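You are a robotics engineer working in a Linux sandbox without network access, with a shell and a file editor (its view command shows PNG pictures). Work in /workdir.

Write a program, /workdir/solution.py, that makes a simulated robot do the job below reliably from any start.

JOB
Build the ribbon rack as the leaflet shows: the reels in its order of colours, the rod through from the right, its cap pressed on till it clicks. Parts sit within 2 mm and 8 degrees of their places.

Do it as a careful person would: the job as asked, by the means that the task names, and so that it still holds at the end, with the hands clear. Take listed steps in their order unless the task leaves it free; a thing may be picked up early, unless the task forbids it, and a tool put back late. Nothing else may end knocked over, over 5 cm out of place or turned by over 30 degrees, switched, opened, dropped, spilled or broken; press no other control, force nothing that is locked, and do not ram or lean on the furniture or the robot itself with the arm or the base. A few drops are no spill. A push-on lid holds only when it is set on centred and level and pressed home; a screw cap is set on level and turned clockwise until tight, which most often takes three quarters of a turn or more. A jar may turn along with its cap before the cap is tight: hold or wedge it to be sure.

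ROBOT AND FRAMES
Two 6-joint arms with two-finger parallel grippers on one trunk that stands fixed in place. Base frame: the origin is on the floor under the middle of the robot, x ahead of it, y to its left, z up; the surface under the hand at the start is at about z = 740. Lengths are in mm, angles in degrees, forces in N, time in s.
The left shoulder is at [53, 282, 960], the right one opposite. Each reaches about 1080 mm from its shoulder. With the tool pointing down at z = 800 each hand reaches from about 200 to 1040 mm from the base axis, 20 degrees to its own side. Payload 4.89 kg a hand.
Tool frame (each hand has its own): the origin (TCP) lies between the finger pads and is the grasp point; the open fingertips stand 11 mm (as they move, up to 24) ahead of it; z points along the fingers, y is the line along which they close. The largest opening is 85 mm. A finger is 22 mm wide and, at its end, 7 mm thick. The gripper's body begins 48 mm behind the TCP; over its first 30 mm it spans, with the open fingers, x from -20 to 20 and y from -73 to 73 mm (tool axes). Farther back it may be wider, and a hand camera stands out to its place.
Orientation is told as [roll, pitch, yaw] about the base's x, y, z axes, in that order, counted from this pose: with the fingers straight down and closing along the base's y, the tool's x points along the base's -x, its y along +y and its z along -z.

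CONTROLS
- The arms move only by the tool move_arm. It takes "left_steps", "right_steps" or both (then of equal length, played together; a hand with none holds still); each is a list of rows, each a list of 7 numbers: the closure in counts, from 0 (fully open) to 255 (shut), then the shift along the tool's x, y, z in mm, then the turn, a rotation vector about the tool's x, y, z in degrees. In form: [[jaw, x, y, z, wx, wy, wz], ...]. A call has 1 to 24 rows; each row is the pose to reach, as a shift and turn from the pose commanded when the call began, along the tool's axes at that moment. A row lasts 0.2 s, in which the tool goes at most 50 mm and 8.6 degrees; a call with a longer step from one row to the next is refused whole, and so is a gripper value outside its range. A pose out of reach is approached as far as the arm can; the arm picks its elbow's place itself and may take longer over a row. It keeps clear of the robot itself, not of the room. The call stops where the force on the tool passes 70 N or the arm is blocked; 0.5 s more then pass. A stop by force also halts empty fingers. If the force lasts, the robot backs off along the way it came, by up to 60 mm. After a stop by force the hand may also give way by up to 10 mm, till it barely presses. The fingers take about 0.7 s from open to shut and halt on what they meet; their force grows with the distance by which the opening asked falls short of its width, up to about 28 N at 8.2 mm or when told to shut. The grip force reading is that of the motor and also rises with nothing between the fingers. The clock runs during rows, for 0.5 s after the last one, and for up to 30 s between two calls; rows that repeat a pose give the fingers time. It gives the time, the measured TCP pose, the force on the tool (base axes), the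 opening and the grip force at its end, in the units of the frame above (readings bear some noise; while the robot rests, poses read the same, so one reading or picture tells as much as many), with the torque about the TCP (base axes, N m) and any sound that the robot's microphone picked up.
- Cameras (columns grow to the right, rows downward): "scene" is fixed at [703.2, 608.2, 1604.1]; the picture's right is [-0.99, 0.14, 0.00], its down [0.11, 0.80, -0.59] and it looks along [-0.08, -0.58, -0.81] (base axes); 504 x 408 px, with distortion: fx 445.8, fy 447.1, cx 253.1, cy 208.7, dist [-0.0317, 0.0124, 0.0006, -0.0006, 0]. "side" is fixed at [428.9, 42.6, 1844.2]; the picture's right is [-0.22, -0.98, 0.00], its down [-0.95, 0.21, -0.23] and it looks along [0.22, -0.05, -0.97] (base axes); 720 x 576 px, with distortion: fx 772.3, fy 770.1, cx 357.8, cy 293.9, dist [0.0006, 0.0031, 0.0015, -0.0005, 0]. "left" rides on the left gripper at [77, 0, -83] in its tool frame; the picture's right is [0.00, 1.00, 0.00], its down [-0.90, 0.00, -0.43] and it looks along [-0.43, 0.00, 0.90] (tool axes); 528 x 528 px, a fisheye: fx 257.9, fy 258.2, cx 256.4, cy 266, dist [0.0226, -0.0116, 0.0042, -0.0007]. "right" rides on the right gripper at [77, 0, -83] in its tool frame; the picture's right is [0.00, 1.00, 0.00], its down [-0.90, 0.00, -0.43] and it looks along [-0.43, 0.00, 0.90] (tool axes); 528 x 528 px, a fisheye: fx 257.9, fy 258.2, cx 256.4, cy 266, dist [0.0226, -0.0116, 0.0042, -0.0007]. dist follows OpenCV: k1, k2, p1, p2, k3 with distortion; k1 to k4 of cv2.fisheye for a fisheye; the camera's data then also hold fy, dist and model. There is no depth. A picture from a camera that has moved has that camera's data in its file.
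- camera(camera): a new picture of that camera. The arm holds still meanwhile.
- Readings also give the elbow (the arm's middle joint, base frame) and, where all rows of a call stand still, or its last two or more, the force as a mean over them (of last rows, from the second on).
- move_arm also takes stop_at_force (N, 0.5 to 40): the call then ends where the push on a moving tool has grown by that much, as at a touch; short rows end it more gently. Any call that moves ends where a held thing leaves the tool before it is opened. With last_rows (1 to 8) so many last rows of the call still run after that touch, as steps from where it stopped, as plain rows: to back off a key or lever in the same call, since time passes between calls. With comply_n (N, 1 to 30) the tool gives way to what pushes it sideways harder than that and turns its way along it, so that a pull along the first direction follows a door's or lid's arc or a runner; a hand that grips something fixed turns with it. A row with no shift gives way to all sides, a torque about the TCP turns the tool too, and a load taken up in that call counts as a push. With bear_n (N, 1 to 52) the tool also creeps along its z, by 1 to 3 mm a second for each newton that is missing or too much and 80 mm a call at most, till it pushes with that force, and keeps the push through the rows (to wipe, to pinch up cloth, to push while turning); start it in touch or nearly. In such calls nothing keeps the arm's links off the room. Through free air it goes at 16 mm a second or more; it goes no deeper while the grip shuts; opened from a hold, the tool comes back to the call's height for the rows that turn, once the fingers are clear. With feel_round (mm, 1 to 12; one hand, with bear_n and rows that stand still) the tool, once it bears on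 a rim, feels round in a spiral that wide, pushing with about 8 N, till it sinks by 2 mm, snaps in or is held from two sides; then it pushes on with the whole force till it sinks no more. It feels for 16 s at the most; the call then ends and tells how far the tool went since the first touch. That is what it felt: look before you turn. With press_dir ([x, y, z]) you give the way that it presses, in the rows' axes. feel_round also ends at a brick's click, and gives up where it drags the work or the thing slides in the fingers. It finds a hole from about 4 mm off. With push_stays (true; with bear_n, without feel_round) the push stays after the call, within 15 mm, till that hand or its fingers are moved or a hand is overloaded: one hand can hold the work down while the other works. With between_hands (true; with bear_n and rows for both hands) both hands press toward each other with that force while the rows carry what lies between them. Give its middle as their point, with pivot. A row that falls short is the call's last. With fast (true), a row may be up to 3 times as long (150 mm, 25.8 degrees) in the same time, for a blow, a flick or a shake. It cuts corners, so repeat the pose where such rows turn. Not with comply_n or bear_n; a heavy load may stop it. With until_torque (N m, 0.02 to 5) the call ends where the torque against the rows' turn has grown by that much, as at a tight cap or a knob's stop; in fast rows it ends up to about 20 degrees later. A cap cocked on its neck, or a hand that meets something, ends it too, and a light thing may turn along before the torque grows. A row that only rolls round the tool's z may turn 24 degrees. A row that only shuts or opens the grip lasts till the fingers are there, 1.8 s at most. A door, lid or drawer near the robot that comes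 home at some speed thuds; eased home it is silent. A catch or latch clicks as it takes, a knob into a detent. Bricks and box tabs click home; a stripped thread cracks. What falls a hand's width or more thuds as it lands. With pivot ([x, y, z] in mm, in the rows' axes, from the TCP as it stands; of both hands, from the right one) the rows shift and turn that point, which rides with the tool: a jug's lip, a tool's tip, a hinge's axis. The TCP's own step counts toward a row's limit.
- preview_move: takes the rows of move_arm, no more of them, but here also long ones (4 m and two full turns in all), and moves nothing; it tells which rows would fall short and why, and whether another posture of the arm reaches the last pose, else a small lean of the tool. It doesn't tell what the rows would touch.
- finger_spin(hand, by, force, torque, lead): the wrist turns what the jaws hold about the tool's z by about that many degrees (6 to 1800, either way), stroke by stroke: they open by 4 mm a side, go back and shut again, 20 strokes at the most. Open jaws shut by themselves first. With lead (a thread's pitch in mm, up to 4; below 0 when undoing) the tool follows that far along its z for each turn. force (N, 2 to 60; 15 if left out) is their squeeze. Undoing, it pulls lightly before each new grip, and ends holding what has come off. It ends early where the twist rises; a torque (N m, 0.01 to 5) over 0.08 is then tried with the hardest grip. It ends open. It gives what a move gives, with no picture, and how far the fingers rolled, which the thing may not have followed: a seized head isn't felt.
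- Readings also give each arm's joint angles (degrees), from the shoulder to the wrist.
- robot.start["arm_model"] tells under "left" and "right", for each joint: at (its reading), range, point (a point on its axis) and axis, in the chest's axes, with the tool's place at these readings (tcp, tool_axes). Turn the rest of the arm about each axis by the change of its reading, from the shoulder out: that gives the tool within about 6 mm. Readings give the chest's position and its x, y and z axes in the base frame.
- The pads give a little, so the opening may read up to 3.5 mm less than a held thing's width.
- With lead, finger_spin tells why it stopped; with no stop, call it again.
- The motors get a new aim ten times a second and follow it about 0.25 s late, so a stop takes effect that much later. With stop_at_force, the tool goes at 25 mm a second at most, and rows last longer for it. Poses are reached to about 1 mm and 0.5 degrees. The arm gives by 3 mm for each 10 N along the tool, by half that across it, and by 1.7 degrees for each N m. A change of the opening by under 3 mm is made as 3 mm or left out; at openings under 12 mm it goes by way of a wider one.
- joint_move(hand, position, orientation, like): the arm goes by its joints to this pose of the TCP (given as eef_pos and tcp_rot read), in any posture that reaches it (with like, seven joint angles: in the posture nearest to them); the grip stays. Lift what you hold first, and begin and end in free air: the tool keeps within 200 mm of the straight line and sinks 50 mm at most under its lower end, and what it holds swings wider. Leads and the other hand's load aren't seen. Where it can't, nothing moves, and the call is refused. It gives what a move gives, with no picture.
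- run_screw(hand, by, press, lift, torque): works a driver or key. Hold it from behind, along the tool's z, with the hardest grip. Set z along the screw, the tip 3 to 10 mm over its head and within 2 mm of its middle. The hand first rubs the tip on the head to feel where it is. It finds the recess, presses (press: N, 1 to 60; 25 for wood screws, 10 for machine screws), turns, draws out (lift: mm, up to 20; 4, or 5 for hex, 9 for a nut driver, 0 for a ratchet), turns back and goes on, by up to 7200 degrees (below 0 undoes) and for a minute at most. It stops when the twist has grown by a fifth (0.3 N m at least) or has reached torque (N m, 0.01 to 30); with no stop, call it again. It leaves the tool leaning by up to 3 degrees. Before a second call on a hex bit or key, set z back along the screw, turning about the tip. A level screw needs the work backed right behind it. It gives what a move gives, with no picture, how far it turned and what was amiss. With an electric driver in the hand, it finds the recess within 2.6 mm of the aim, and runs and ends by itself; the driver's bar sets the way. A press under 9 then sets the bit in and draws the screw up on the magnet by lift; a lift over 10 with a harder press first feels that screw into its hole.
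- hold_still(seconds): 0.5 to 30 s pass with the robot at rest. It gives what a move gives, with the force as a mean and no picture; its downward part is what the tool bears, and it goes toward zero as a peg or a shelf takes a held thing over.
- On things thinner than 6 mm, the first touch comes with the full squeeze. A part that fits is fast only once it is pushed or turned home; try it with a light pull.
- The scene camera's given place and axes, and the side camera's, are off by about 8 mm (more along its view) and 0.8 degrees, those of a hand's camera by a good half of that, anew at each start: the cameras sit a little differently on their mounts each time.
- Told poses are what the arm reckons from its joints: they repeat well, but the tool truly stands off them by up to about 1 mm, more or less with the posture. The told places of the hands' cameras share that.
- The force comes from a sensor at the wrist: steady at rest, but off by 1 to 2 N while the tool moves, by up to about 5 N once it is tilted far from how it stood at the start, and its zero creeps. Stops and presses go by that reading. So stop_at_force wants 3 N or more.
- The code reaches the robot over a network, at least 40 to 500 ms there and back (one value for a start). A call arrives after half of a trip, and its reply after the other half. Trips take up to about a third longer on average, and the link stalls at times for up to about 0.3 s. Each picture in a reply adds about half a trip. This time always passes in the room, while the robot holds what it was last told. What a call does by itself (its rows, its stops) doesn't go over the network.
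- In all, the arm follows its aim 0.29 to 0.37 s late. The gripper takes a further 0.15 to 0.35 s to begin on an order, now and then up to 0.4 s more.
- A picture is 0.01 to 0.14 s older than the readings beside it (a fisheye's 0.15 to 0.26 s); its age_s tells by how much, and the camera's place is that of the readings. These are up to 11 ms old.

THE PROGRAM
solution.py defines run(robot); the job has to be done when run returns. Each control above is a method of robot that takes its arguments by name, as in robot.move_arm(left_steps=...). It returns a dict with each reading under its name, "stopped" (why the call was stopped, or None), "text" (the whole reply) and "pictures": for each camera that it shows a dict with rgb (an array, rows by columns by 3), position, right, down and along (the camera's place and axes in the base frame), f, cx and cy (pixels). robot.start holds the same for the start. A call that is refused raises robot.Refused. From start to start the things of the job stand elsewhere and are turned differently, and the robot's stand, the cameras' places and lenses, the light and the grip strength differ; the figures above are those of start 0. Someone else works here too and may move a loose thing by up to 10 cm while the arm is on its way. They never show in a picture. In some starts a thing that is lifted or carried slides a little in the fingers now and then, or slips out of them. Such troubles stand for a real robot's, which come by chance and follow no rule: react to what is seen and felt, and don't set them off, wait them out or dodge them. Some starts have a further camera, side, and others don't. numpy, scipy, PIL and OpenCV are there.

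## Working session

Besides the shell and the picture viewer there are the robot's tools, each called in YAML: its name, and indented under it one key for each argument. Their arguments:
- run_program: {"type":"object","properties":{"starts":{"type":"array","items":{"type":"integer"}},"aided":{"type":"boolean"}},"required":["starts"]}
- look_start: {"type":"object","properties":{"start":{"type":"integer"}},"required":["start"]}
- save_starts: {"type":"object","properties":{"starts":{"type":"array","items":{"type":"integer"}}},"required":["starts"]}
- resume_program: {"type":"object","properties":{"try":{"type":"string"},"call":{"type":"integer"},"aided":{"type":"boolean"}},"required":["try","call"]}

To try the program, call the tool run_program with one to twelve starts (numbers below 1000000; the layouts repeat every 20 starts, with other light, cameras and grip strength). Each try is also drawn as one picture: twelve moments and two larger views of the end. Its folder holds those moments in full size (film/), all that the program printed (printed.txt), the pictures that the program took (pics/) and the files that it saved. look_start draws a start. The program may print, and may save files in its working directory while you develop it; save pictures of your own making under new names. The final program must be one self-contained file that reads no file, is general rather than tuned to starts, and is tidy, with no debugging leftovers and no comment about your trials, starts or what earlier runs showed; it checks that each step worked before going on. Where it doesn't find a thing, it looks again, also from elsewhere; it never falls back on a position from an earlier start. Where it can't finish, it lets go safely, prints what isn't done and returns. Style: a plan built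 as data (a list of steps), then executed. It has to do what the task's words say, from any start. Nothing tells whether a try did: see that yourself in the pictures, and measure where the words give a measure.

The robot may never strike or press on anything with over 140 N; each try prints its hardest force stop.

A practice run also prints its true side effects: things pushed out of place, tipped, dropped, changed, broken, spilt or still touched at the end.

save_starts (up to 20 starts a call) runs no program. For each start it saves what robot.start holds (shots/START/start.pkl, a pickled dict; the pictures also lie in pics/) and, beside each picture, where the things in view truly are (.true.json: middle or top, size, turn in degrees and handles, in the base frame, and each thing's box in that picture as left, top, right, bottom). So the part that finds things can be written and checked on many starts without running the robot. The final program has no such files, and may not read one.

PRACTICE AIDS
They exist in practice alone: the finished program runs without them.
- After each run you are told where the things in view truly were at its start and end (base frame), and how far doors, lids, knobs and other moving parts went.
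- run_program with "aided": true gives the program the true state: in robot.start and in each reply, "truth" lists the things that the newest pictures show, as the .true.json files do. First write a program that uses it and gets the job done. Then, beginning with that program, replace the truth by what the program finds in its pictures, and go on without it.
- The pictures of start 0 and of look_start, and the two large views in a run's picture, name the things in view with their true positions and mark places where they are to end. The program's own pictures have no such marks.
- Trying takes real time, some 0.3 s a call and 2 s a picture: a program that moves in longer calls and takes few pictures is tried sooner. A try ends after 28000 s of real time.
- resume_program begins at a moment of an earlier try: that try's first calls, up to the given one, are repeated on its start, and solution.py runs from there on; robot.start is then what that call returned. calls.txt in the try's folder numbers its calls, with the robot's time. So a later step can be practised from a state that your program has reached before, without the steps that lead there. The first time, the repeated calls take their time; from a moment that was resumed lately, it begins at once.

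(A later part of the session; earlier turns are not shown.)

```bash
cd /workdir; cat src/20_parts.py
```

```text
# --------------------------------------------------------------------------
# The kit. Rack axes: x along the rod from left to right, y to the back, z up.
# Every part is drawn as it sits in the rack.
# --------------------------------------------------------------------------
PITCH = 31.8
AXIS_Y, AXIS_Z, ROD_Z = 13.0, 50.0, 49.4
SLOT_FLOOR, BASE_TOP, CRADLE_TOP = 8.0, 20.0, 36.0
CHEEK_X, CHEEK_FACE = 113.3, 117.8
PEG_X, PEG_Y, PEG_TOP = 90.0, -39.5, 30.0
ROD_LENGTH, KNOB_LENGTH, CAP_LENGTH = 254.0, 18.0, 22.0
HOLDER_SLOTS = [(46 * i - 69, 45 * j, 5) for i in range(4) for j in (-1, 1)]
ACROSS = turn(Z, 90)
EITHER_WAY = pose(), turn(Z, 180)


def base_shape():
    shape = Shape(4).box(-127, 127, -53, 53, 0, BASE_TOP)
    slots = [((i - 2.5) * PITCH, 2.9) for i in range(6)] + [(-CHEEK_X, 4.9), (CHEEK_X, 4.9)]
    for x, half in slots:
        shape.mark(rectangle(x - half, x + half, AXIS_Y - 24.4, AXIS_Y + 24.4), BASE_TOP)
    for bay, side in itertools.product(range(-3, 4), (1, -1)):
        wedge = np.array([(8.2, BASE_TOP), (24, BASE_TOP), (24, CRADLE_TOP - 0.2)])[::side]
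        shape.prism(wedge * (side, 1) + (AXIS_Y, 0), bay * PITCH - 12, bay * PITCH + 12, ALONG_X,
                    lowest=BASE_TOP + 0.1)
    for x in (-PEG_X, PEG_X):
        shape.prism(arc(2.7, (x, PEG_Y), step=30), BASE_TOP, PEG_TOP, rims=(False, True))
    return shape.done()


def add_plate(shape, thickness, height, at=(0, 0, 0)):
    frame = pose(at) @ ALONG_X
    outline = np.vstack([[(-24.07, 0), (24.07, 0)], arc(24.07, (0, height - 24), 0, 180)])
    shape.prism(outline, -thickness / 2, thickness / 2, frame)
    for side in (1, -1):
        shape.mark(arc(4.75, (0, 42), step=30), side * thickness / 2, side, frame)
    return shape


def reel_shape():
    shape = Shape(4).prism(arc(25.6), -9.8, 9.8, ALONG_X)
    for side in (1, -1):
        shape.prism(arc(27), *sorted((9.8 * side, 11 * side)), ALONG_X, rims=(side < 0, side > 0), ribs=False)
        shape.mark(arc(11, step=20), side * 11, side, ALONG_X)
        shape.mark(arc(6, step=30), side * 11, side, ALONG_X)
    return shape.done()


def reel_skin():
    """Points on a reel's ribbon and on the coloured parts of its faces, and which way each one faces."""
    ribbon = [((x, *25.7 * out), (0, *out)) for x in (-6, -3, 0, 3, 6) for out in arc(1)]
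    faces = [((11.1 * side, *at), side * X) for side in (1, -1) for radius in (15, 19, 23) for at in arc(radius)]
    return np.array(ribbon + faces).transpose(1, 0, 2)


def cap_shape():
    shape = Shape().prism(arc(11.1, step=15), 2 - CAP_LENGTH, 0, ALONG_X, rims=(False, True))
    shape.prism(arc(9, step=15), -CAP_LENGTH, 2 - CAP_LENGTH, ALONG_X, rims=(True, False), ribs=False)
    return shape.mark(arc(4.2, step=10), 0, 1, ALONG_X).done()


def knob_shape():
    shape = Shape().prism(arc(11, step=15), 0, KNOB_LENGTH - 2, ALONG_X, rims=(True, False))
    return shape.prism(arc(9, step=15), KNOB_LENGTH - 2, KNOB_LENGTH, ALONG_X, rims=(False, True), ribs=False).done()


def rod_shape():
    shape = knob_shape()
    shape.spacing, shape.gleaming = 6, True
    shape.prism(arc(4, step=22.5), 6 - ROD_LENGTH, 0, ALONG_X, rims=(False, False))
    shape.prism(arc(1.5, step=60), -ROD_LENGTH, 6 - ROD_LENGTH, ALONG_X, rims=(True, False), ribs=False)
    return shape.done()


def ruler_shape():
    shape = Shape(4).box(-100, 100, -9, 9, 0, 10)
    for x, (z, up) in itertools.product((-PEG_X, PEG_X), ((10, 1), (0, -1))):
        shape.mark(arc(3.5, (x, 0), step=20), z, up)
    return shape.done()


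def holder_shape(plates=()):
    shape = Shape(5).box(-90, 90, -80, 80, 0, 15)
    for at in plates:
        add_plate(shape, 6, 68, at)
    return shape.done()


def stand_shape():
    shape = Shape(5).box(-91, 91, -12, 12, 0, 4)
    for x, y in itertools.product((-85, 85), (-8.2, 8.2)):
        shape.box(x - 6, x + 6, y - 3.8, y + 3.8, 4, 22)
    return shape.done()


def room_shape():
    """The leaflet on its easel, the wall and the sill, from the middle of the leaflet's foot."""
    across = pose(axes=np.array([X, Z, -Y]).T)
    shape = Shape(10)
    for z in np.arange(0, 260, 26):
        step = np.array([(0.57 * z, z), (195, z), (195, z + 26), (0.57 * (z + 26), z + 26)])
        shape.prism(step, -210, 210, across, ribs=False)
    shape.spacing = 60
    return shape.box(195, 400, -1100, 1100, 0, 900).box(135, 200, -1100, 1100, 255, 380).done()


def room_zone():
    """The room, and the space that the leaflets and kits on the neighbouring tables may take up."""
    shape = room_shape()
    for side in (1, -1):
        shape.box(0, 195, *sorted((625 * side, 1100 * side)), 0, 420)
        shape.box(-600, 0, *sorted((700 * side, 1100 * side)), 0, 80)
    return shape.done()


def fingertip(opening):
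    """How far the fingertips stand ahead of the TCP."""
    return float(np.interp(opening, (0, 13, 35, 53, 70, 85), (24, 24.3, 23.3, 20.7, 16.5, 11)))


@functools.lru_cache(maxsize=None)
def gripper_shape(opening, camera=True):
    tip, g = fingertip(opening), opening / 2
    shape = Shape(4)
    for side in (1, -1):
        def mirrored(points):
            return (np.array(points, float) * (side, 1))[::side]
        shape.spacing = 3
        shape.prism(mirrored(rectangle(g, g + 7, tip - 38, tip)), -11, 11, ALONG_X)
        shape.prism(mirrored(rectangle(g + 7, g + 13.5, tip - 42, tip - 7)), -8, 8, ALONG_X)
        shape.spacing = 5
        linkage = cv2.convexHull(np.float32([(g + 1, tip - 38), (g + 13, tip - 38), (g + 34, tip - 44),
                                             (70, -72), (70, -96), (7, -96), (7, -64)]))[:, 0]
        shape.prism(mirrored(linkage), -19, 19, ALONG_X)
    shape.prism(np.array([(-43, -103), (43, -103), (43, -80), (22, -47), (-22, -47), (-43, -80)]), -16, 16, ALONG_X)
    shape.spacing = 7
    shape.box(-57, -28, -19, 19, -122, -82)
    if camera:
        across = pose(axes=np.array([X, Z, -Y]).T)
        housing = np.array([(37, -130), (76, -118), (102, -106), (92, -84), (72, -70), (37, -116)])
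        shape.prism(housing, -14, 14, across)
    shape.spacing = 12
    return shape.prism(arc(39, step=20), -200, -102).done()


# Colour ranges against the table's: (red over blue), (green over both), (lightness), as logarithms.
PAINTS = {
    "table": ((-0.22, 0.17), (-0.07, 0.07), (-0.9, 0.6)),
    "paper": ((0.15, 0.55), (-0.08, 0.1), (0.08, 2)),
    "wood": ((0.4, 1.7), (-0.05, 0.22), (-1.3, 2)),
    "pale": ((0.4, 1.15), (-0.02, 0.17), (-0.9, 2)),
    "dark": ((0.38, 1.5), (-0.2, 0.05), (-3, -0.05)),
    "brass": ((0.35, 1.8), (0.04, 0.5), (-0.7, 2)),
}
WHITE = 0.28                        # white's red over blue, against the table's
RIBBONS = {"red": (-27, 1.25), "orange": (3, 1.25), "yellow": (23, 1.05), "green": (91, 0.65),      # hue and depth
           "blue": (-176, 0.9), "purple": (-113, 0.64), "pink": (-52, 0.42)}

# How far a fit may shift (mm) and turn (degrees) a pose along each axis.
RESTING = np.array([4, 4, 0.5, 0.2, 0.2, 4])
PROPPED = np.array([4, 4, 0.5, 0.3, 0.3, 3])
LOOSE = np.array([4, 4, 4, 6, 6, 6])
PINCHED = np.array([4, 0.8, 4, 1.5, 8, 1.5])
SETTLED = np.array([1, 1, 0.5, 0.2, 0.2, 0.5])
CLAMPED = np.array([4, 0.01, 4, 0.01, 8, 0.01])
BEDDED = np.array([4, 0.8, 4, 0.5, 1, 0.5])
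SEATED = np.array([2, 0.4, 0.4, 0.6, 0.8, 0.8])
SLOTTED = np.array([1, 4, 4, 6, 2, 1])


@dataclass(eq=False)
class Pinch:
    """A way to take a part: the pads close along the y axis of a frame that lies in it."""
    width: float
    face: tuple                     # x and z ranges over which the pads can bear
    holds: list                     # x, z and how far the fingertips reach past there; the best first
    onto: list                      # the poses in which a part that is held so is put down
    frame: np.ndarray = field(default_factory=pose)
    flips: tuple = (0, 180)         # turns of the tool about its own axis
    slack: int = 18                 # how much wider than the part the fingers open to take it

    @property
    def wide(self):
        return min(85, self.width + self.slack)

    @property
    def loose(self):
        return self.width + 6


@dataclass(eq=False)
class Kind:
    shape: Shape
    rests: list                     # the poses in which it can lie on a table, the usual one first
    pinches: list = ()              # the first one suits its seat; the others get it out of awkward places
    painted: tuple = (0,)           # which of its solids show its paint
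    round: bool = False             # the same all round its x axis
    twins: tuple = (pose(),)        # the ways round in which it is the same
    approach: tuple = (0, 0, 20)    # from its seat to where it is lined up
    leans: tuple = (0,)             # angles about its x at which it can go in
    short: float = 1.0              # it may be let go this far short of its seat
    track: tuple = (0,)             # how far along the rod from its seat it may be found
    play: float = 0.0               # and how far from it it still counts as seated
    sway: tuple = (0,)              # angles at which it may lean in its slot
    slip: np.ndarray = field(default_factory=lambda: PINCHED)       # its leeway in the fingers
    bulk: Shape = None              # what of it no other part can pass through
    zone: Shape = None              # what the hands keep out of
    filling: np.ndarray = field(init=False)

    def __post_init__(self):
        self.bulk, self.zone = self.bulk or self.shape, self.zone or self.shape
        self.filling = self.shape.filling(self.painted)

    def spot(self, at):
        """The place on the table over which the bulk of its paint lies at a pose."""
        return place(at, self.filling.mean(0))[:2]


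def lying(height, tilt=90):
    return pose((0, 0, height)) @ turn(Y, -tilt)


def rolled(height, roll=90):
    return pose((0, 0, height)) @ turn(X, roll)


def plate_kind(thickness, height, grips):
    half, middle = thickness / 2, height / 2
    flat, erect, on_edge = lying(half), pose(), rolled(24)
    pinches = [Pinch(48, (-half, half, 1, height - 24), [(0, z, 5) for z in grips], [flat, erect]),
               Pinch(height, (-half, half, -6, 6), [(0, 0, 5), (0, 0, 1)], [flat], rolled(middle)),
               Pinch(thickness, (-24, 24, 0, height - 8), [(0, middle, 0), (0, middle, -12)], [erect, on_edge], ACROSS)]
    return Kind(add_plate(Shape(), thickness, height).done(), [flat, erect, on_edge], pinches, twins=EITHER_WAY,
                approach=(0, 0, 44), short=6, play=1, sway=(0, -2, 2, -4, 4))


def reel_kind():
    flat, on_rim = lying(11), lying(27, 0)
    pinches = [Pinch(54, (-11, 11, 0, 0), [(0, 0, 12), (0, 0, 7)], [flat, on_rim]),
               Pinch(22, (-19, 19, -19, 19), [(0, 0, 4), (0, 0, -8)], [on_rim], ACROSS)]
    return Kind(reel_shape(), [flat, on_rim], pinches, round=True, twins=EITHER_WAY, approach=(0, 0, 72), short=7,
                track=(0, -1.5, 1.5, -3, 3), play=2.5)


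def rod_kind():
    in_stand, on_top = lying(20, 0), lying(11, 1.6)
    pinches = [Pinch(8, (-240, -2, 0, 0), [(x, 0, 10) for x in (-58, -72, -90)], [on_top], flips=(0,)),
               Pinch(8, (-240, -2, 0, 0), [(x, 0, 8) for x in (-105, -125, -80, -150, -45, -25)], [on_top])]
    return Kind(rod_shape(), [in_stand, on_top], pinches, round=True, approach=(ROD_LENGTH + 12, 0, 0),
                leans=(0, 20, -20), short=121, track=range(0, 200, 3), play=1, slip=CLAMPED, bulk=knob_shape())


def cap_kind():
    rests = [lying(0, -90), lying(11, 0), lying(CAP_LENGTH)]
    pinches = [Pinch(22, (-20, 0, 0, 0), [(-13, 0, 8), (-13, 0, 4)], rests),
               Pinch(22, (-7, 7, -7, 7), [(0, 0, 6), (0, 0, 1)], rests[1:2], shifted(ACROSS, -11 * X))]
    return Kind(cap_shape(), rests, pinches, round=True, approach=(-28, 0, 0), leans=(0, 20, -20), short=10,
                track=range(0, -16, -2), play=1, slip=BEDDED)


def ruler_kind():
    toppling, overturned = [rolled(16, 45)], tuple(rolled(10, 180) @ way for way in EITHER_WAY)
    pinches = [Pinch(18, (-95, 95, 0.5, 10), [(x, 9, 5) for x in (0, -30, 30)], [pose()]),
               Pinch(18, (-100, 100, 0.5, 10), [(x, 9, 6) for x in (-65, 65, -90, 90)], [pose()]),
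               Pinch(10, (-100, 100, -9, 9), [(x, 0, 0) for x in (0, -40, 40, -85, 85)], toppling, rolled(5))]
    return Kind(ruler_shape(), [pose(), rolled(9)], pinches, twins=EITHER_WAY + overturned,
                approach=(0, 0, 22), leans=(0, 5, -5), short=6.5)


BASE = Kind(base_shape(), [pose()], [Pinch(48, (-12, 12, 21, 35), [(0, 28, 6)], [pose()], pose(AXIS_Y * Y))])
CHEEK = plate_kind(9, 78, (38, 42, 34, 24, 14))
DIVIDER = plate_kind(5, 66, (35, 38, 31, 24, 14))
PLATES = CHEEK, DIVIDER
REEL, ROD, CAP, RULER = reel_kind(), rod_kind(), cap_kind(), ruler_kind()
FULL_HOLDER = Kind(holder_shape(HOLDER_SLOTS), [pose()], painted=range(1, 9))
HOLDER = Kind(holder_shape(), [pose()])
STAND = Kind(stand_shape(), [pose()])
ROOM = Kind(room_shape(), [pose()], zone=room_zone())
REEL_SKIN, SKIN_NORMALS = reel_skin()


@dataclass(eq=False)
class Thing:
    name: str
    kind: Kind
    paint: str = None
    pose: np.ndarray = None         # where it is, or was last seen
    leeway: np.ndarray = None       # how it is free to move there; None while it is lost
    home: np.ndarray = None         # its place in the rack, from when its turn has come
    seat: np.ndarray = None         # just how it sits there, once it does
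    spurned: list = field(default_factory=list)     # tool poses with which taking it has failed

    @property
    def shape(self):
        return self.kind.shape

    @property
    def middle(self):
        return place(self.pose, self.shape.middle)
```

```bash
cd /workdir; cat src/50_bench.py
```

```text
# --------------------------------------------------------------------------
# The bench: what stands where, and how the hands get about and look at it
# --------------------------------------------------------------------------
PARKED = pose((420, -520, 1020), DOWN)
HEADROOM, ARMS_APART = 12.0, 180.0
SHOWN = 0.55                        # share of a part's edges that show when it is there


class Bench:
    def __init__(self, robot):
        link = Link(robot)
        self.left, self.right = self.hands = Hand(link, "left"), Hand(link, "right")
        things = [Thing("leaflet", ROOM), Thing("base", BASE, "wood"), Thing("holder", HOLDER),
                  Thing("stand", STAND), Thing("rod", ROD, "dark"), Thing("cap", CAP, "dark"),
                  Thing("ruler", RULER, "brass")]
        things += [Thing(f"{side} cheek", CHEEK, "dark") for side in ("left", "right")]
        things += [Thing(f"divider {n}", DIVIDER, "pale") for n in range(1, 7)]
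        self.reels = [Thing(f"{colour} reel", REEL, colour) for colour in RIBBONS]
        self.things = {thing.name: thing for thing in things + self.reels}
        self.base, self.room = self.things["base"], self.things["leaflet"]
        self.table = None           # x and y ranges of the table top
        self.done = set()           # titles of the steps that are done
        self.askew = itertools.cycle((0, 30, -30))      # each search looks from other sides than the last
        self.chance = np.random.default_rng(0)

    def known(self, *without):
        placed = (t for t in self.things.values() if t.pose is not None and t not in without)
        return [t for t in placed if t.leeway is not None or t is self.base]

    def riders(self, thing):
        """The parts that go with a thing: for the base, those that sit in it."""
        return [t for t in self.things.values() if t.seat is not None and thing is self.base]

    def surroundings(self, thing, *without):
        """What a search for a thing takes as given; the stand may have moved with the rod."""
        return self.known(thing, *self.riders(thing), *[self.things["stand"]] * (thing.kind is ROD), *without)

    def searcher(self, thing, views):
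        whole, riders = thing, self.riders(thing)
        if riders:
            shape = Shape().add(thing.shape, pose())
            for part in riders:
                shape.add(part.shape, part.seat)
            whole = Thing("rack", Kind(shape.done(), thing.kind.rests), thing.paint)
        return Search(whole, views, self.surroundings(thing))

    def other(self, hand):
        return self.right if hand is self.left else self.left

    def note(self, thing, at, leeway=RESTING):
        """Records where a thing is; what sits in the base goes with it. The rod's height hardly shows: it is kept."""
        thing.pose, thing.leeway = at, PROPPED if thing.kind is ROD else leeway
        for part in self.riders(thing):
            part.pose = at @ part.seat

    def lose(self, thing):
        thing.leeway = thing.seat = None
        self.done.discard(thing.name)

    # ---- room to move ----

    def skyline(self, *without):
        """How high things stand on the table map, each made wider by the headroom."""
        heights = np.zeros(TableMap.SIZE, np.float32)
        hulls = [place(t.pose, hull) for t in self.known(*without) for hull in t.kind.zone.hulls]
        for hull in sorted(hulls, key=lambda h: h[:, 2].max()):
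            if hull[:, 2].max() < TABLE + 300:
                outline = cv2.convexHull(TableMap.cells(hull).astype(np.int32))
                cv2.fillConvexPoly(heights, outline, float(hull[:, 2].max() - TABLE))
        return TableMap.widened(heights, HEADROOM)

    def arm_room(self, hand, tool, skyline):
        """Clearance of the arm behind a tool pose; below 0 where it does not reach."""
        posture = hand.posture(tool)
        if posture.strain > 1:
            return -1.0
        under = posture.joints[:, None] + LINK_RADIUS * BOWL
        over = under[..., 2] - TABLE - sample(skyline, TableMap.cells(under), cv2.INTER_NEAREST)
        return min(over.min(), self.off_the_room(posture.joints) - LINK_RADIUS) - 8

    def off_the_room(self, points):
        return ROOM.zone.distance(place(inverse(self.room.pose), points)).min()

    def clearance(self, shape, poses, *without):
        """Least distance of a shape at some poses from the known things, up to 12 mm."""
        margins = {thing: 8 * (thing is self.room) for thing in self.known(*without)}
        return min([12] + [clearance(shape, poses, t.kind.zone, t.pose, 12 + m) - m for t, m in margins.items()])

    def travel(self, hand, goal):
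        """Goes to a pose, as high over the table as the things on the way demand."""
        if not self.other(hand).busy:
            self.park(self.other(hand))
        self.cross(hand, goal)

    def park(self, hand):
        if gap(hand.tool, hand.sided(PARKED))[0] > 20:
            self.cross(hand, hand.sided(PARKED))

    def way_through(self, hand, *stops):
        """The way through some poses, lifted over the things on the table, and whether it keeps clear of the room."""
        skyline, points = self.skyline(hand.load), hand.shape.points[::2]
        if hand.load:
            points = np.vstack([points, place(hand.held, hand.load.shape.points)])
        path, needs = np.vstack([hand.sweep(*leg) for leg in zip(stops, stops[1:])]), []
        for tool in path:
            body = np.vstack([place(tool, points), *(hand.posture(tool).joints[:, None] + LINK_RADIUS * BOWL)])
            ground = TABLE + sample(skyline, TableMap.cells(body), cv2.INTER_NEAREST)
            needs.append(max(0, (ground + HEADROOM - body[:, 2]).max()))
        needs = maximum_filter1d(needs, 7)
        lifts = np.minimum(np.maximum.accumulate(needs), np.maximum.accumulate(needs[::-1])[::-1])
        way = [shifted(tool, lift * Z) for tool, lift in zip(path, lifts)]
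        way = [*way[:-1:3], way[-1], stops[-1]]
        room = min(min(self.off_the_room(place(tool, points)),
                       self.off_the_room(hand.posture(tool).joints) - LINK_RADIUS) for tool in way)
        return way, room > 6

    def inward(self, tool):
        """The nearest pose over the open table, where the hand has room to turn."""
        x0, x1, y0, y1 = self.table
        return pose(np.clip(tool[:3, 3], (x0, y0 + 170, TABLE), (x1 - 330, y1 - 170, np.inf)), tool[:3, :3])

    def cross(self, hand, goal):
        """Goes to a pose: straight, else round by the open table; slowly and guarded where that is tight too."""
        for _ in range(3):
            way, clear = self.way_through(hand, hand.tool, goal)
            if not clear:
                way, clear = self.way_through(hand, hand.tool, self.inward(hand.tool), self.inward(goal), goal)
            if hand.move(*way, guard=None if clear else 15):
                break
            if close_by(hand.tool, goal, 3, 1.5):
                return
        raise Setback(f"the {hand.side} hand did not get where it was sent")

    # ---- looking ----

    def viewpoint(self, hand, target, distance, yaw, slant):
        """The free pose nearest to one whose camera looks at a point along yaw, slanted from straight down."""
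        skyline, options = self.skyline(), []
        for turned, leaned, farther in itertools.product(range(-180, 180, 15), (0, 12, -12, 25, 40), (0, 50, 110)):
            tool = turn(Z, yaw + turned) @ turn(Y, 25 - slant - leaned) @ pose(axes=DOWN)
            tool = shifted(tool, target - place(tool @ CAMERA, (0, -0.1 * distance, distance + farther)))
            options.append((abs(turned) + 2 * abs(leaned) + farther, tool))
        shape, other = gripper_shape(85), self.other(hand)
        bulky = [(ROOM.zone, self.room.pose)] + [(other.shape, other.tool)] * other.busy
        other_arm = other.posture(other.tool if other.busy else other.sided(PARKED)).joints[:, None]
        for _, tool in sorted(options, key=lambda option: option[0]):
            points = place(tool, shape.points)
            over = points[:, 2] - TABLE - sample(skyline, TableMap.cells(points), cv2.INTER_NEAREST)
            if (over.min() > 15 and self.arm_room(hand, tool, skyline) > 10
                    and norm(hand.posture(tool).joints - other_arm, axis=2).min() > ARMS_APART
                    and all(clearance(shape, [tool], *obstacle, 30) >= 30 for obstacle in bulky)):
                return tool
        raise Setback(f"the {hand.side} hand finds no place to look from")

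    def look_at(self, hand, target, distance, yaw, slant):
        hand.set_jaw(0 if hand.load else 85)
        self.travel(hand, self.viewpoint(hand, np.asarray(target, float), distance, yaw, slant))
        return hand.look()

    def overview(self):
        """Pictures from high up, before anything is known of the table."""
        views = []
        for hand, (inner, outer) in ((self.right, (-180, -460)), (self.left, (100, 380))):
            hand.set_jaw(85)
            for x, y in ((500, inner), (760, inner), (760, outer), (500, outer)):
                hand.move(pose((x, y, 975), DOWN))
                views.append(hand.look())
            hand.move(hand.sided(PARKED))
        return views

    def scan(self, askew):
        """Pictures of the whole table top, out to its corners."""
        x0, x1, y0, y1 = self.table
        columns = (self.right, y0 + 440), (self.right, y0 + 140), (self.left, y1 - 440), (self.left, y1 - 140)
        return [self.look_at(hand, (x, y, TABLE), 300, askew, 12) for hand, y in columns for x in (x0 + 190, x1 - 180)]

    def refined(self, thing, views, at, leeway):
        """A fit of a thing from a pose that is close to the true one."""
        guess = Guess(thing.shape, at, leeway, self.base.pose[:3, :3])
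        fit(views, [guess], [(t.shape, t.pose) for t in self.known(thing)], (3, 2, 1.5))
        return guess

    def shows(self, thing, views, mm, degrees, any_way=True):
        """Tells whether the views show a thing about where it was, and if so updates its pose."""
        search = self.searcher(thing, views)
        guess = search.near(thing.pose, mm, degrees, thing.leeway)
        if any_way and guess.quality < 0.7 and thing is not self.base:
            rival = search.at(thing.kind.spot(thing.pose), thing.kind.rests)
            rival.merit -= self.doubt(thing, rival, search)
            guess = rival if rival.merit > max(SURE, guess.merit + 0.1) else guess
        if guess.likely:
            self.note(thing, guess.pose, guess.leeway)
            if thing is self.base:
                level = on_table(*guess.pose[:2, 3], heading(guess.pose))
                self.note(thing, self.refined(thing, views, level, SETTLED).pose)
        return guess.likely

    def sight(self, thing, views, mm=4, degrees=3, any_way=True):
        """Updates a thing's pose from some views; it counts as lost if they do not show it."""
        if not self.shows(thing, views, mm, degrees, any_way):
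            self.lose(thing)
            raise Setback(f"the {thing.name} is not where it was")

    def in_rack(self, thing, views):
        """The best fit of a part at its place in the rack."""
        starts = (self.base.pose @ nudged(thing.home, np.array([x, 0, 0, 0, lean, 0]), 6 * Z)
                  for x in thing.kind.track for lean in thing.kind.sway)
        guess = max((self.refined(thing, views, at, SEATED) for at in starts), key=lambda guess: guess.quality)
        guess.merit, guess.leeway = SURE + (guess.quality - SHOWN) * (1 if guess.quality > SHOWN else 3), LOOSE
        return guess

    def shows_in_rack(self, thing, views):
        """Tells whether the views show a part at its place in the rack, and if so notes it there."""
        guess = self.in_rack(thing, views)
        if guess.merit > SURE:
            self.note(thing, guess.pose, LOOSE)
        return guess.merit > SURE

    def shows_held(self, hand, views):
        """Tells whether the views show the hand's load, and if so notes how it lies in the fingers."""
        thing = hand.load
        guess = self.searcher(thing, views).near(thing.pose, 4, 6, thing.kind.slip, hand.tool[:3, :3])
        if guess.likely:
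            thing.pose, hand.held = guess.pose, inverse(hand.tool) @ guess.pose
        return guess.likely

    def measure(self, hand, views):
        """Finds the held part and the base; a hand over the rack stands back if its load hides too much."""
        if not self.shows_held(hand, views):
            raise Setback(f"the {hand.load.name} does not show in the fingers")
        if hand.load.kind is ROD:
            self.sight(self.base, views, 2, 1)
        elif not self.shows(self.base, views, 2, 1):
            here = hand.tool
            self.sight(self.base, [self.look_at(hand, self.base.middle, 290, heading(here) + 180, 25)], 2, 1)
            self.travel(hand, here)

    def search(self, thing, views, rests, last=None):
        """Fits of a thing at the likeliest spots on the table, or round a pose that it last had; the best first."""
        area, spots = TableMap.area(*self.table), [] if last is None else [thing.kind.spot(last)]
        for around in spots:
            area &= TableMap.area(*np.repeat(around, 2) + (-150, 150, -150, 150))
        search = self.searcher(thing, views)
        spots += search.spots(area, 16 if thing.paint is None else 6 if rests else 5, 0 if rests else 25)
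        guesses = [search.at(spot, rests) for spot in spots]
        if last is not None and rests and thing is not self.base:
            guesses += [search.near(last, 4, 4, LOOSE), search.below(last)]
        if thing.home is not None and thing.kind in PLATES:
            guesses.append(search.tipped(self.base.pose @ thing.home))
        if thing.home is not None and thing.kind is ROD:
            guesses.append(search.propped(self.base.pose @ thing.home))
        if thing.home is not None:
            guesses.append(self.in_rack(thing, views))
        for guess in guesses:
            guess.merit -= self.doubt(thing, guess, search)
        return sorted(guesses, key=lambda guess: -guess.merit)

    @property
    def first_hole(self):
        return place(self.base.pose, (CHEEK_X, AXIS_Y, ROD_Z))

    def tip_inside(self, at=None):
        """Tells whether the rod's tip is between the cheeks, where it has no way in but through the holes."""
        rod = inverse(self.base.pose) @ (self.things["rod"].pose if at is None else at)
        x, y, z = place(rod, -ROD_LENGTH * X)
        return -160 < x < CHEEK_FACE + 4 and abs(y - AXIS_Y) < 16 and z < AXIS_Z + 22 and rod[0, 0] > 0.9

    def doubt(self, thing, guess, search):
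        """What speaks against a fit: a wrong colour, or a place that is off the table or taken up already."""
        x0, x1, y0, y1 = self.table
        middle = place(guess.pose, thing.shape.middle)[:2]
        outside = norm(middle - np.clip(middle, (x0 + 20, y0), (x1, y1)))
        sunk = 0 if guess.leeway is RESTING else TABLE - place(guess.pose, thing.shape.corners)[:, 2].min()
        slotted = sunk < -3 and (abs(guess.pose[2, 0]) < 0.2 if thing.kind in PLATES else thing.kind is RULER)
        holders = [self.base, self.things["holder"]] if slotted else []
        others = self.surroundings(thing, self.room, *holders)
        overlap = -min([0] + [clearance(thing.kind.bulk, [guess.pose], t.kind.bulk, t.pose) for t in others])
        if thing.kind is ROD and self.tip_inside(guess.pose):
            overlap += 8 * (norm(place(inverse(guess.pose), self.first_hole)[1:]) > 3.5)
        buried = search.buried(guess.pose[None])[0]
        errors = search.colour_errors(guess.pose) if thing.paint in RIBBONS else {thing.paint: 0}
        colour = max(0, errors[thing.paint] - 32) / 15 + max(0, errors[thing.paint] - min(errors.values()) - 2) / 10
        return outside / 10 + max(0, sunk - 2) / 4 + max(0, overlap - 3) / 4 + 4 * max(0, buried - 0.42) + colour

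    def likeliest(self, thing, views, last=None, tumbled=True):
        """The best fit of a thing as it would rest, or else as it may have tumbled."""
        guesses = self.search(thing, views, thing.kind.rests, last)
        if tumbled and thing is not self.base and all(guess.merit < SURE + 0.5 for guess in guesses):
            guesses += self.search(thing, views, None, last)
        nothing = Guess(thing.shape, pose(), LOOSE)
        return max([nothing] + guesses, key=lambda guess: guess.merit + 0.1 * (guess.leeway is RESTING))

    def look_round(self, thing, last, views, askew):
        """Looks for a thing near a pose, from up to three sides; gives the best fit and adds to the views."""
        target = np.r_[thing.kind.spot(last), TABLE + 20]
        hand, inward = (self.left, -1) if target[1] > 0 else (self.right, 1)
        for side in (0, 90, -90):
            views.append(self.look_at(hand, target, 240, side * inward + askew, 15 if side else 5))
            if thing is not self.base and self.base.leeway is not None and norm(target - self.base.middle) < 220:
                self.shows(self.base, views, 8, 4)
            best = self.likeliest(thing, views, last, tumbled=side != 0)
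            if best.merit > SURE if side else best.merit > SURE + 0.3 and best.leeway is RESTING:
                break
        return best

    def find(self, thing):
        """Looks for a lost thing: where it was last seen, then all over the table, then closely where it may be."""
        views, askew = [], next(self.askew)
        best = None if thing.pose is None else self.look_round(thing, thing.pose, views, askew)
        if not best or best.merit <= SURE:
            best = self.likeliest(thing, views + self.scan(askew))
        if 0.4 < best.merit <= SURE:
            best = self.look_round(thing, best.pose, [], askew)
        if best.merit <= SURE:
            raise Setback(f"the {thing.name} is nowhere to be seen")
        self.note(thing, best.pose, best.leeway)
```

```bash
cd /workdir; cat raw.py; cat runs/048_start211/printed.txt; sed -n '330,410p' runs/048_start211/calls.txt | cut -c1-220
```

```text
# usage: raw.py RUN call ... [-hN] : crops of a run's own pictures (no states needed) -> v/a.png
import sys,glob,cv2,numpy as np
run=glob.glob(f'/workdir/runs/{sys.argv[1]}*')[0]; h=([int(a[2:]) for a in sys.argv if a.startswith('-h')] or [150])[0]
cams=[int(l.split()[0]) for l in open(run+'/calls.txt') if 'camera' in l]
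files=sorted(glob.glob(run+'/pics/*.png'),key=lambda f:int(f.split('/')[-1].split('_')[0]))
ims=[]
for a in [a for a in sys.argv[2:] if a[0]!='-']:
    f=files[cams.index(int(a))-len(cams)]; im=cv2.imread(f); c=min(290,528-h)
    im=cv2.resize(im[c-h:c+h,264-h:264+h],(315,315),interpolation=cv2.INTER_AREA if h>157 else cv2.INTER_CUBIC); cv2.putText(im,a+f.split('_')[-1][0],(5,20),0,.6,(0,255,255),2); ims.append(im)
while len(ims)%4: ims.append(ims[0]*0)
cv2.imwrite('/workdir/v/a.png',np.vstack([np.hstack(ims[i:i+4]) for i in range(0,len(ims),4)]))
cap: the cap is not where it was
cap: the cap has not stayed on the rod
cap: the cap has not stayed on the rod
cap: the cap does not show in the fingers
cap: the base is not where it was
cap: the base is nowhere to be seen
cap: the base is nowhere to be seen
cap: the base is nowhere to be seen
cap: the base is nowhere to be seen
cap: the base is nowhere to be seen
cap: the base is nowhere to be seen
cap: the base is nowhere to be seen
cap: the base is nowhere to be seen
cap: the base is nowhere to be seen
cap: the base is nowhere to be seen
not done: cap, ruler, centring rod and reels, the last check
330 817.6 s move_arm
331 819.8 s move_arm
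332 826.1 s move_arm
333 826.3 s camera
334 829.7 s move_arm
335 829.9 s camera
336 839.8 s move_arm
337 846.1 s move_arm
338 848.0 s move_arm
339 848.2 s camera
340 850.5 s move_arm
341 852.0 s move_arm
342 857.7 s move_arm
343 859.6 s move_arm
344 862.6 s move_arm
345 862.8 s camera
346 869.6 s move_arm
347 875.4 s move_arm
348 875.5 s camera
349 879.2 s move_arm
350 879.4 s camera
351 881.3 s move_arm
352 887.1 s move_arm
353 890.5 s move_arm
354 897.2 s move_arm
355 900.0 s move_arm
356 900.2 s camera
357 902.4 s move_arm
358 902.6 s camera
359 904.7 s move_arm
360 904.9 s camera
361 907.0 s move_arm
362 909.3 s move_arm
363 911.2 s move_arm
364 911.4 s camera
365 913.6 s move_arm
366 916.1 s move_arm
367 918.0 s move_arm
368 918.2 s camera
369 920.4 s move_arm
370 923.0 s move_arm
371 925.1 s move_arm
372 925.3 s camera
373 927.6 s move_arm
374 927.8 s camera
375 930.0 s move_arm
376 933.6 s move_arm
377 935.1 s move_arm
378 937.2 s move_arm
379 937.4 s camera
380 944.0 s move_arm
381 944.1 s camera
382 947.6 s move_arm
383 947.9 s camera
384 950.5 s move_arm
385 952.6 s move_arm
386 958.3 s move_arm
387 960.6 s move_arm
388 960.8 s camera
389 967.2 s move_arm
390 967.4 s camera
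391 980.3 s move_arm
392 982.1 s move_arm
393 987.6 s move_arm
394 990.7 s move_arm
395 995.0 s move_arm
396 995.2 s camera
397 998.6 s move_arm
398 998.8 s camera
399 1001.5 s move_arm
400 1003.6 s move_arm
401 1009.3 s move_arm
402 1012.4 s move_arm
403 1012.6 s camera
404 1019.2 s move_arm
405 1019.4 s camera
406 1034.2 s move_arm
407 1034.4 s camera
408 1038.2 s move_arm
409 1038.4 s camera
410 1040.3 s move_arm
```

```bash
cd /workdir; cat src/40_arm.py src/60_grips.py
```

```text
# --------------------------------------------------------------------------
# Arms
# --------------------------------------------------------------------------
DOWN = np.diag([-1.0, 1.0, -1.0])
MIRROR = np.diag([1.0, -1.0, 1.0, 1.0])
FOOT = np.array([60.0, -420.0, 960.0])          # of the right arm; the left one is its mirror image
UPPER_ARM, FOREARM, WRIST_SIDE, WRIST_LINK, HAND_LENGTH = 425.0, 392.0, 134.0, 100.0, 242.0
LINK_RADIUS = 62.0
STAND_CORNER = np.array([150.0, 805.0])         # x and z of the front edge of the robot's own stand
BOWL = np.array([-Z] + [(*(r * p), -np.sqrt(1 - r * r)) for r in (0.6, 0.95) for p in arc(1, step=45)])
SHUT = 255


class Link:
    """The robot's controls and its newest readings."""

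    def __init__(self, robot):
        self.robot, self.readings = robot, dict(robot.start)
        self.clicked = False

    def call(self, control, **arguments):
        try:
            reply = getattr(self.robot, control)(**arguments)
        except self.robot.Refused as refusal:
            raise Setback(f"the robot refused a call: {refusal}") from None
        self.readings.update(reply)
        self.clicked |= bool(re.search("heard.*(click|snap)", reply["text"]))
        return reply


@dataclass
class Posture:
    roll: float                     # the last joint's angle
    strain: float                   # grows toward the limits of reach; 1 at the limit
    joints: np.ndarray              # points along the forearm and the wrist


def wrist_axes(at, z):
    """For the right arm: the wrist's middle, the arm's sideways axis and the wrist link's direction."""
    wrist = at - HAND_LENGTH * z
    x, y, _ = wrist - FOOT
    swing = np.arctan2(y, x) - np.arcsin(min(1.0, WRIST_SIDE / np.hypot(x, y)))
    side = np.array([-np.sin(swing), np.cos(swing), 0])
    return wrist, side, unit(np.cross(z, side))


def spaced(start, goals, mm):
    """The way through some poses in steps that suit a row."""
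    path = []
    for goal in goals:
        distance, angle = gap(start, goal)
        count = int(max(distance / mm, angle / 6.8, 0.001) + 0.9999)
        path += [between(start, goal, (i + 1) / count) for i in range(count)]
        start = goal
    return path


class Hand:
    def __init__(self, link, side):
        self.link, self.side = link, side
        self.mount, self.offset = pose(), np.zeros(3)
        self.jaw = 0
        self.load = None            # the thing in the fingers
        self.held = None            # its pose in the tool's frame
        self.pinch = None           # how it is held
        self.backing = False        # it stands behind the rod's knob

    def reading(self, name):
        return self.link.readings[f"{self.side}_{name}"]

    @property
    def tool(self):
        axes = Rotation.from_euler("xyz", self.reading("tcp_rot"), degrees=True).as_matrix() @ DOWN
        return pose(self.reading("eef_pos") + self.offset, axes)

    @property
    def width(self):
        return self.reading("width")

    @property
    def busy(self):
        return self.backing or self.load is not None

    @property
    def shape(self):
        return gripper_shape(round(85 * (1 - self.jaw / SHUT) if self.load is None else self.width))

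    def sided(self, tool):
        """Turns a pose of the right hand into this hand's, and back."""
        return MIRROR @ tool @ MIRROR if self.side == "left" else tool

    def posture(self, tool):
        tool = self.sided(tool)
        x, z = tool[:3, 0], tool[:3, 2]
        wrist, side, link = wrist_axes(tool[:3, 3], z)
        end = wrist - WRIST_LINK * link - WRIST_SIDE * side
        span = min(norm(end - FOOT), UPPER_ARM + FOREARM)
        along = (UPPER_ARM ** 2 - FOREARM ** 2 + span ** 2) / (2 * span)
        toward = unit(end - FOOT)
        elbow = FOOT + along * toward + np.sqrt(max(UPPER_ARM ** 2 - along ** 2, 0)) * np.cross(toward, side)
        roll = np.degrees(np.arctan2(np.cross(x, link) @ z, -link @ x))
        joints = np.array([wrist + 50 * z, wrist, wrist - WRIST_LINK * link, end, (2 * end + elbow) / 3])
        off_the_stand = max(1, (joints[:, ::2] - STAND_CORNER).max(1).min())
        strain = max(abs(roll) / 168, (norm(end - FOOT) - 400) / 400, 265 / span, z @ side / 0.96, z @ side / -0.8,
                     260 / norm((wrist - FOOT)[:2]), (LINK_RADIUS + 15) / off_the_stand)
        return Posture(roll, strain, joints * self.sided(pose((1, 1, 1)))[:3, 3])

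    def sweep(self, start, goal):
        """Poses on the straight way between two, turning as the wrist can."""
        first, last = self.posture(start).roll, self.posture(goal).roll
        start, goal = self.sided(start), self.sided(goal)
        distance, angle = gap(start, goal)
        path = []
        for share in np.linspace(0, 1, int(max(distance / 14, abs(last - first) / 2.1, angle / 2.1)) + 2):
            at, z = (start[:3, k] + share * (goal[:3, k] - start[:3, k]) for k in (3, 2))
            z = unit(z)
            x = rotation(z * (first + share * (last - first))) @ -wrist_axes(at, z)[2]
            path.append(self.sided(pose(at, np.array([x, np.cross(z, x), z]).T)))

    def rows(self, path):
        """As many of the path's first poses as one call takes."""
        back = inverse(self.tool)
        steps = itertools.takewhile(lambda step: gap(step, pose())[1] < 120, (back @ p for p in path[:24]))
        return [[self.jaw, *map(float, step[:3, 3]), *map(float, rotation_vector(step))] for step in steps]

    def move(self, *goals, mm=45, guard=None):
        """Goes straight through some poses. Tells whether a touch or a jam ended that early."""
        path = [*goals, goals[-1], goals[-1]]
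        options = {"stop_at_force": guard} if guard else {}
        for _ in range(20):
            path = spaced(self.tool, path, mm)
            rows = self.rows(path)
            stopped = self.link.call("move_arm", **{f"{self.side}_steps": rows}, **options)["stopped"]
            if self.load:
                self.load.pose = self.tool @ self.held
            self.check_load()
            path = path[len(rows):]
            if stopped or len(path) < 2:
                return bool(stopped)
        return True

    def check_load(self):
        thing = self.load
        if thing and self.width < max(self.pinch.width - 4.5, 2):
            self.load = thing.leeway = None
            raise Setback(f"the {thing.name} has left the {self.side} hand")

    def set_jaw(self, opening):
        self.jaw = int(np.clip(SHUT * (1 - opening / 85), 0, SHUT))

    def fingers(self, opening):
        self.set_jaw(opening)
        self.link.call("move_arm", **{f"{self.side}_steps": [[self.jaw, 0, 0, 0, 0, 0, 0]] * 2})

    def look(self):
        view = View(self, self.link.call("camera", camera=self.side)["pictures"][self.side])
        self.check_load()
        return view


# --------------------------------------------------------------------------
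# Choosing a grip that suits both where a part lies and where it is to go
# --------------------------------------------------------------------------
STEEPEST = 66.0                     # greatest tilt of the tool
LOOK_FROM = 50.0                    # height over a grip from which the part is looked at


@dataclass
class Grip:
    hand: Hand
    tool: np.ndarray                # the tool's pose in the part's frame
    start: np.ndarray               # the part's pose now, rolled to suit if it is round
    goal: np.ndarray                # the part's pose where it is to go
    short: float                    # how far short of the goal the fingers have to let go
    cost: float


def tilt(tools):
    return np.degrees(np.arccos(np.clip(-tools[..., 2, 2], -1, 1)))


def holds_of(pinch):
    """Tool poses in the part's frame, and how far down the list of holds each one is."""
    tools, ranks = [], []
    for (rank, (x, z, bite)), angle, flip in itertools.product(enumerate(pinch.holds), range(96), pinch.flips):
        reach = pose((0, 0, bite - fingertip(pinch.width)))
        tools.append(pinch.frame @ pose((x, 0, z)) @ turn(Y, 3.75 * angle) @ turn(Z, flip) @ reach)
        ranks.append(rank)
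    return np.array(tools), np.array(ranks)


def pad_contact(pinch, tool, bite):
    """Length of the patch over which the pads bear on the part, some way in from their tips."""
    x0, x1, z0, z1 = pinch.face
    x, z = np.meshgrid(np.arange(x0, x1 + 0.1, 0.5), np.arange(z0, z1 + 0.1, 0.5))
    local = place(inverse(tool) @ pinch.frame, np.c_[x.ravel(), 0 * x.ravel(), z.ravel()])
    tip = fingertip(pinch.width)
    under = local[(np.abs(local[:, 0]) < 10.5) & (local[:, 2] < tip - bite) & (local[:, 2] > tip - 36)]
    return norm(np.ptp(under, axis=0)) if len(under) else 0.0


def tightness(room, least):
    return np.inf if room < least else 0.04 * max(0, 7 - room) ** 2


def choose_grip(bench, thing, start, pinch, goals, way, hands=None):
    """The cheapest grip that brings a thing from a pose to one of some goals along a last way, or None."""
    kind, skyline = thing.kind, bench.skyline(thing)
    holds, ranks = holds_of(pinch)
    perched = bench.clearance(kind.shape, [start], thing) < 3
    starts = np.array([start @ turn(X, roll) for roll in range(0, 360 if kind.round else 1, 15)])
    goals = np.array(goals)
    picking, placing = (tilt(poses[:, None] @ holds) for poses in (starts, goals))
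    costs = ((picking[:, None] / 30) ** 2 + (placing[None] / 30) ** 2 + 0.4 * ranks
             + np.where((picking[:, None] > STEEPEST) | (placing[None] > STEEPEST), np.inf, 0))
    shut, loose, wide = (gripper_shape(opening) for opening in (pinch.width, pinch.loose, pinch.wide))

    @functools.lru_cache(maxsize=None)
    def raised(s, h):
        """The hold, lifted clear of what the part lies on."""
        tool = starts[s] @ holds[h]
        lift = max(0, TABLE + 1.2 - place(tool, shut.corners)[:, 2].min())
        if kind.round and picking[s, h] > 45 and abs(start[2, 0]) > 0.9:
            lift = max(lift, 0.2 * np.ptp(pinch.face[:2]))
        if perched:
            lack = 1.8 - bench.clearance(shut, [shifted(tool, lift * Z)], thing)
            lift += lack if 0 < lack < 12 else 0
        return tuple(np.round(starts[s][2, :3] * lift, 1))

    @functools.lru_cache(maxsize=None)
    def contact_cost(h, lift):
        hold = shifted(holds[h], lift)
        length = pad_contact(pinch, hold, 3 if kind.round else 0.5)
        fouled = min(clearance(fingers, [hold], kind.shape, pose()) for fingers in (loose, wide))
        return np.inf if length < 5 or fouled < 0.8 else (8 / length) ** 2

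    @functools.lru_cache(maxsize=None)
    def pick_cost(s, h):
        tool = starts[s] @ shifted(holds[h], raised(s, h))
        if any(gap(tool, old)[0] < 6 and gap(tool, old)[1] < 12 for old in thing.spurned):
            return np.inf
        column = [shifted(tool, up * Z) for up in (0, 12, 28, LOOK_FROM)]
        return tightness(bench.clearance(wide, column, thing), 1.0)

    @functools.lru_cache(maxsize=None)
    def place_cost(g, h, lift):
        tool = goals[g] @ shifted(holds[h], lift)

        def room_to_let_go(short):
            at = shifted(tool, short * unit(way))
            room = bench.clearance(loose, [at], thing)
            fits = place(at, shut.corners)[:, 2].min() > TABLE + 0.5 and room > (1.5 if kind.short < 20 else 5)
            return room * fits

        if not room_to_let_go(kind.short):
            return np.inf, 0
        short = next(short for short in np.linspace(0, kind.short, 12) if room_to_let_go(short))
        rest = [shifted(tool, share * way) for share in (0.3, 0.6, 1) if share * norm(way) > short]
        room = min(room_to_let_go(short), bench.clearance(shut, rest, thing))
        return tightness(room, 0.8) + 1.5 * short / kind.short, short

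    @functools.lru_cache(maxsize=None)
    def arm_cost(hand, at_goal, index, h, lift):
        tool = (goals if at_goal else starts)[index] @ shifted(holds[h], lift)
        ends = tool, shifted(tool, way if at_goal else LOOK_FROM * Z)
        if min(bench.arm_room(hand, end, skyline) for end in ends) < 0:
            return np.inf
        return max(hand.posture(end).strain for end in ends) ** 6 + max(0, hand.sided(tool)[1, 3]) / 200

    best = Grip(None, None, None, None, 0, 40.0)
    for s, g, h in zip(*np.unravel_index(np.argsort(costs, axis=None), costs.shape)):
        if costs[s, g, h] >= best.cost:
            break
        lift = raised(s, h)
        for hand in (hands or bench.hands) if pick_cost(s, h) < np.inf else ():
            cost = costs[s, g, h] + pick_cost(s, h)
            for extra in (lambda: arm_cost(hand, False, s, h, lift), lambda: contact_cost(h, lift),
                          lambda: arm_cost(hand, True, g, h, lift), lambda: place_cost(g, h, lift)[0]):
                cost += extra() if cost < best.cost else 0
            if cost < best.cost:
                hold = shifted(holds[h], lift)
                cost += abs(hand.posture(starts[s] @ hold).roll - hand.posture(goals[g] @ hold).roll) / 300
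            if cost < best.cost:
                best = Grip(hand, hold, starts[s], goals[g], place_cost(g, h, lift)[1], cost)
    return best if best.hand else None
```

```bash
cd /workdir; python3 raw.py 048_start211 350 356 360 364 368 372 374 379 381 383 388 390 -h110; ls runs/048_start211 runs/048_start211/film
```

```text
runs/048_start211:
calls.txt
film
film.png
pics
printed.txt
solution.py

runs/048_start211/film:
00_0s.png
01_65s.png
02_142s.png
03_239s.png
04_378s.png
05_602s.png
06_826s.png
07_1133s.png
08_1422s.png
09_1767s.png
10_2078s.png
11_2504s.png
```

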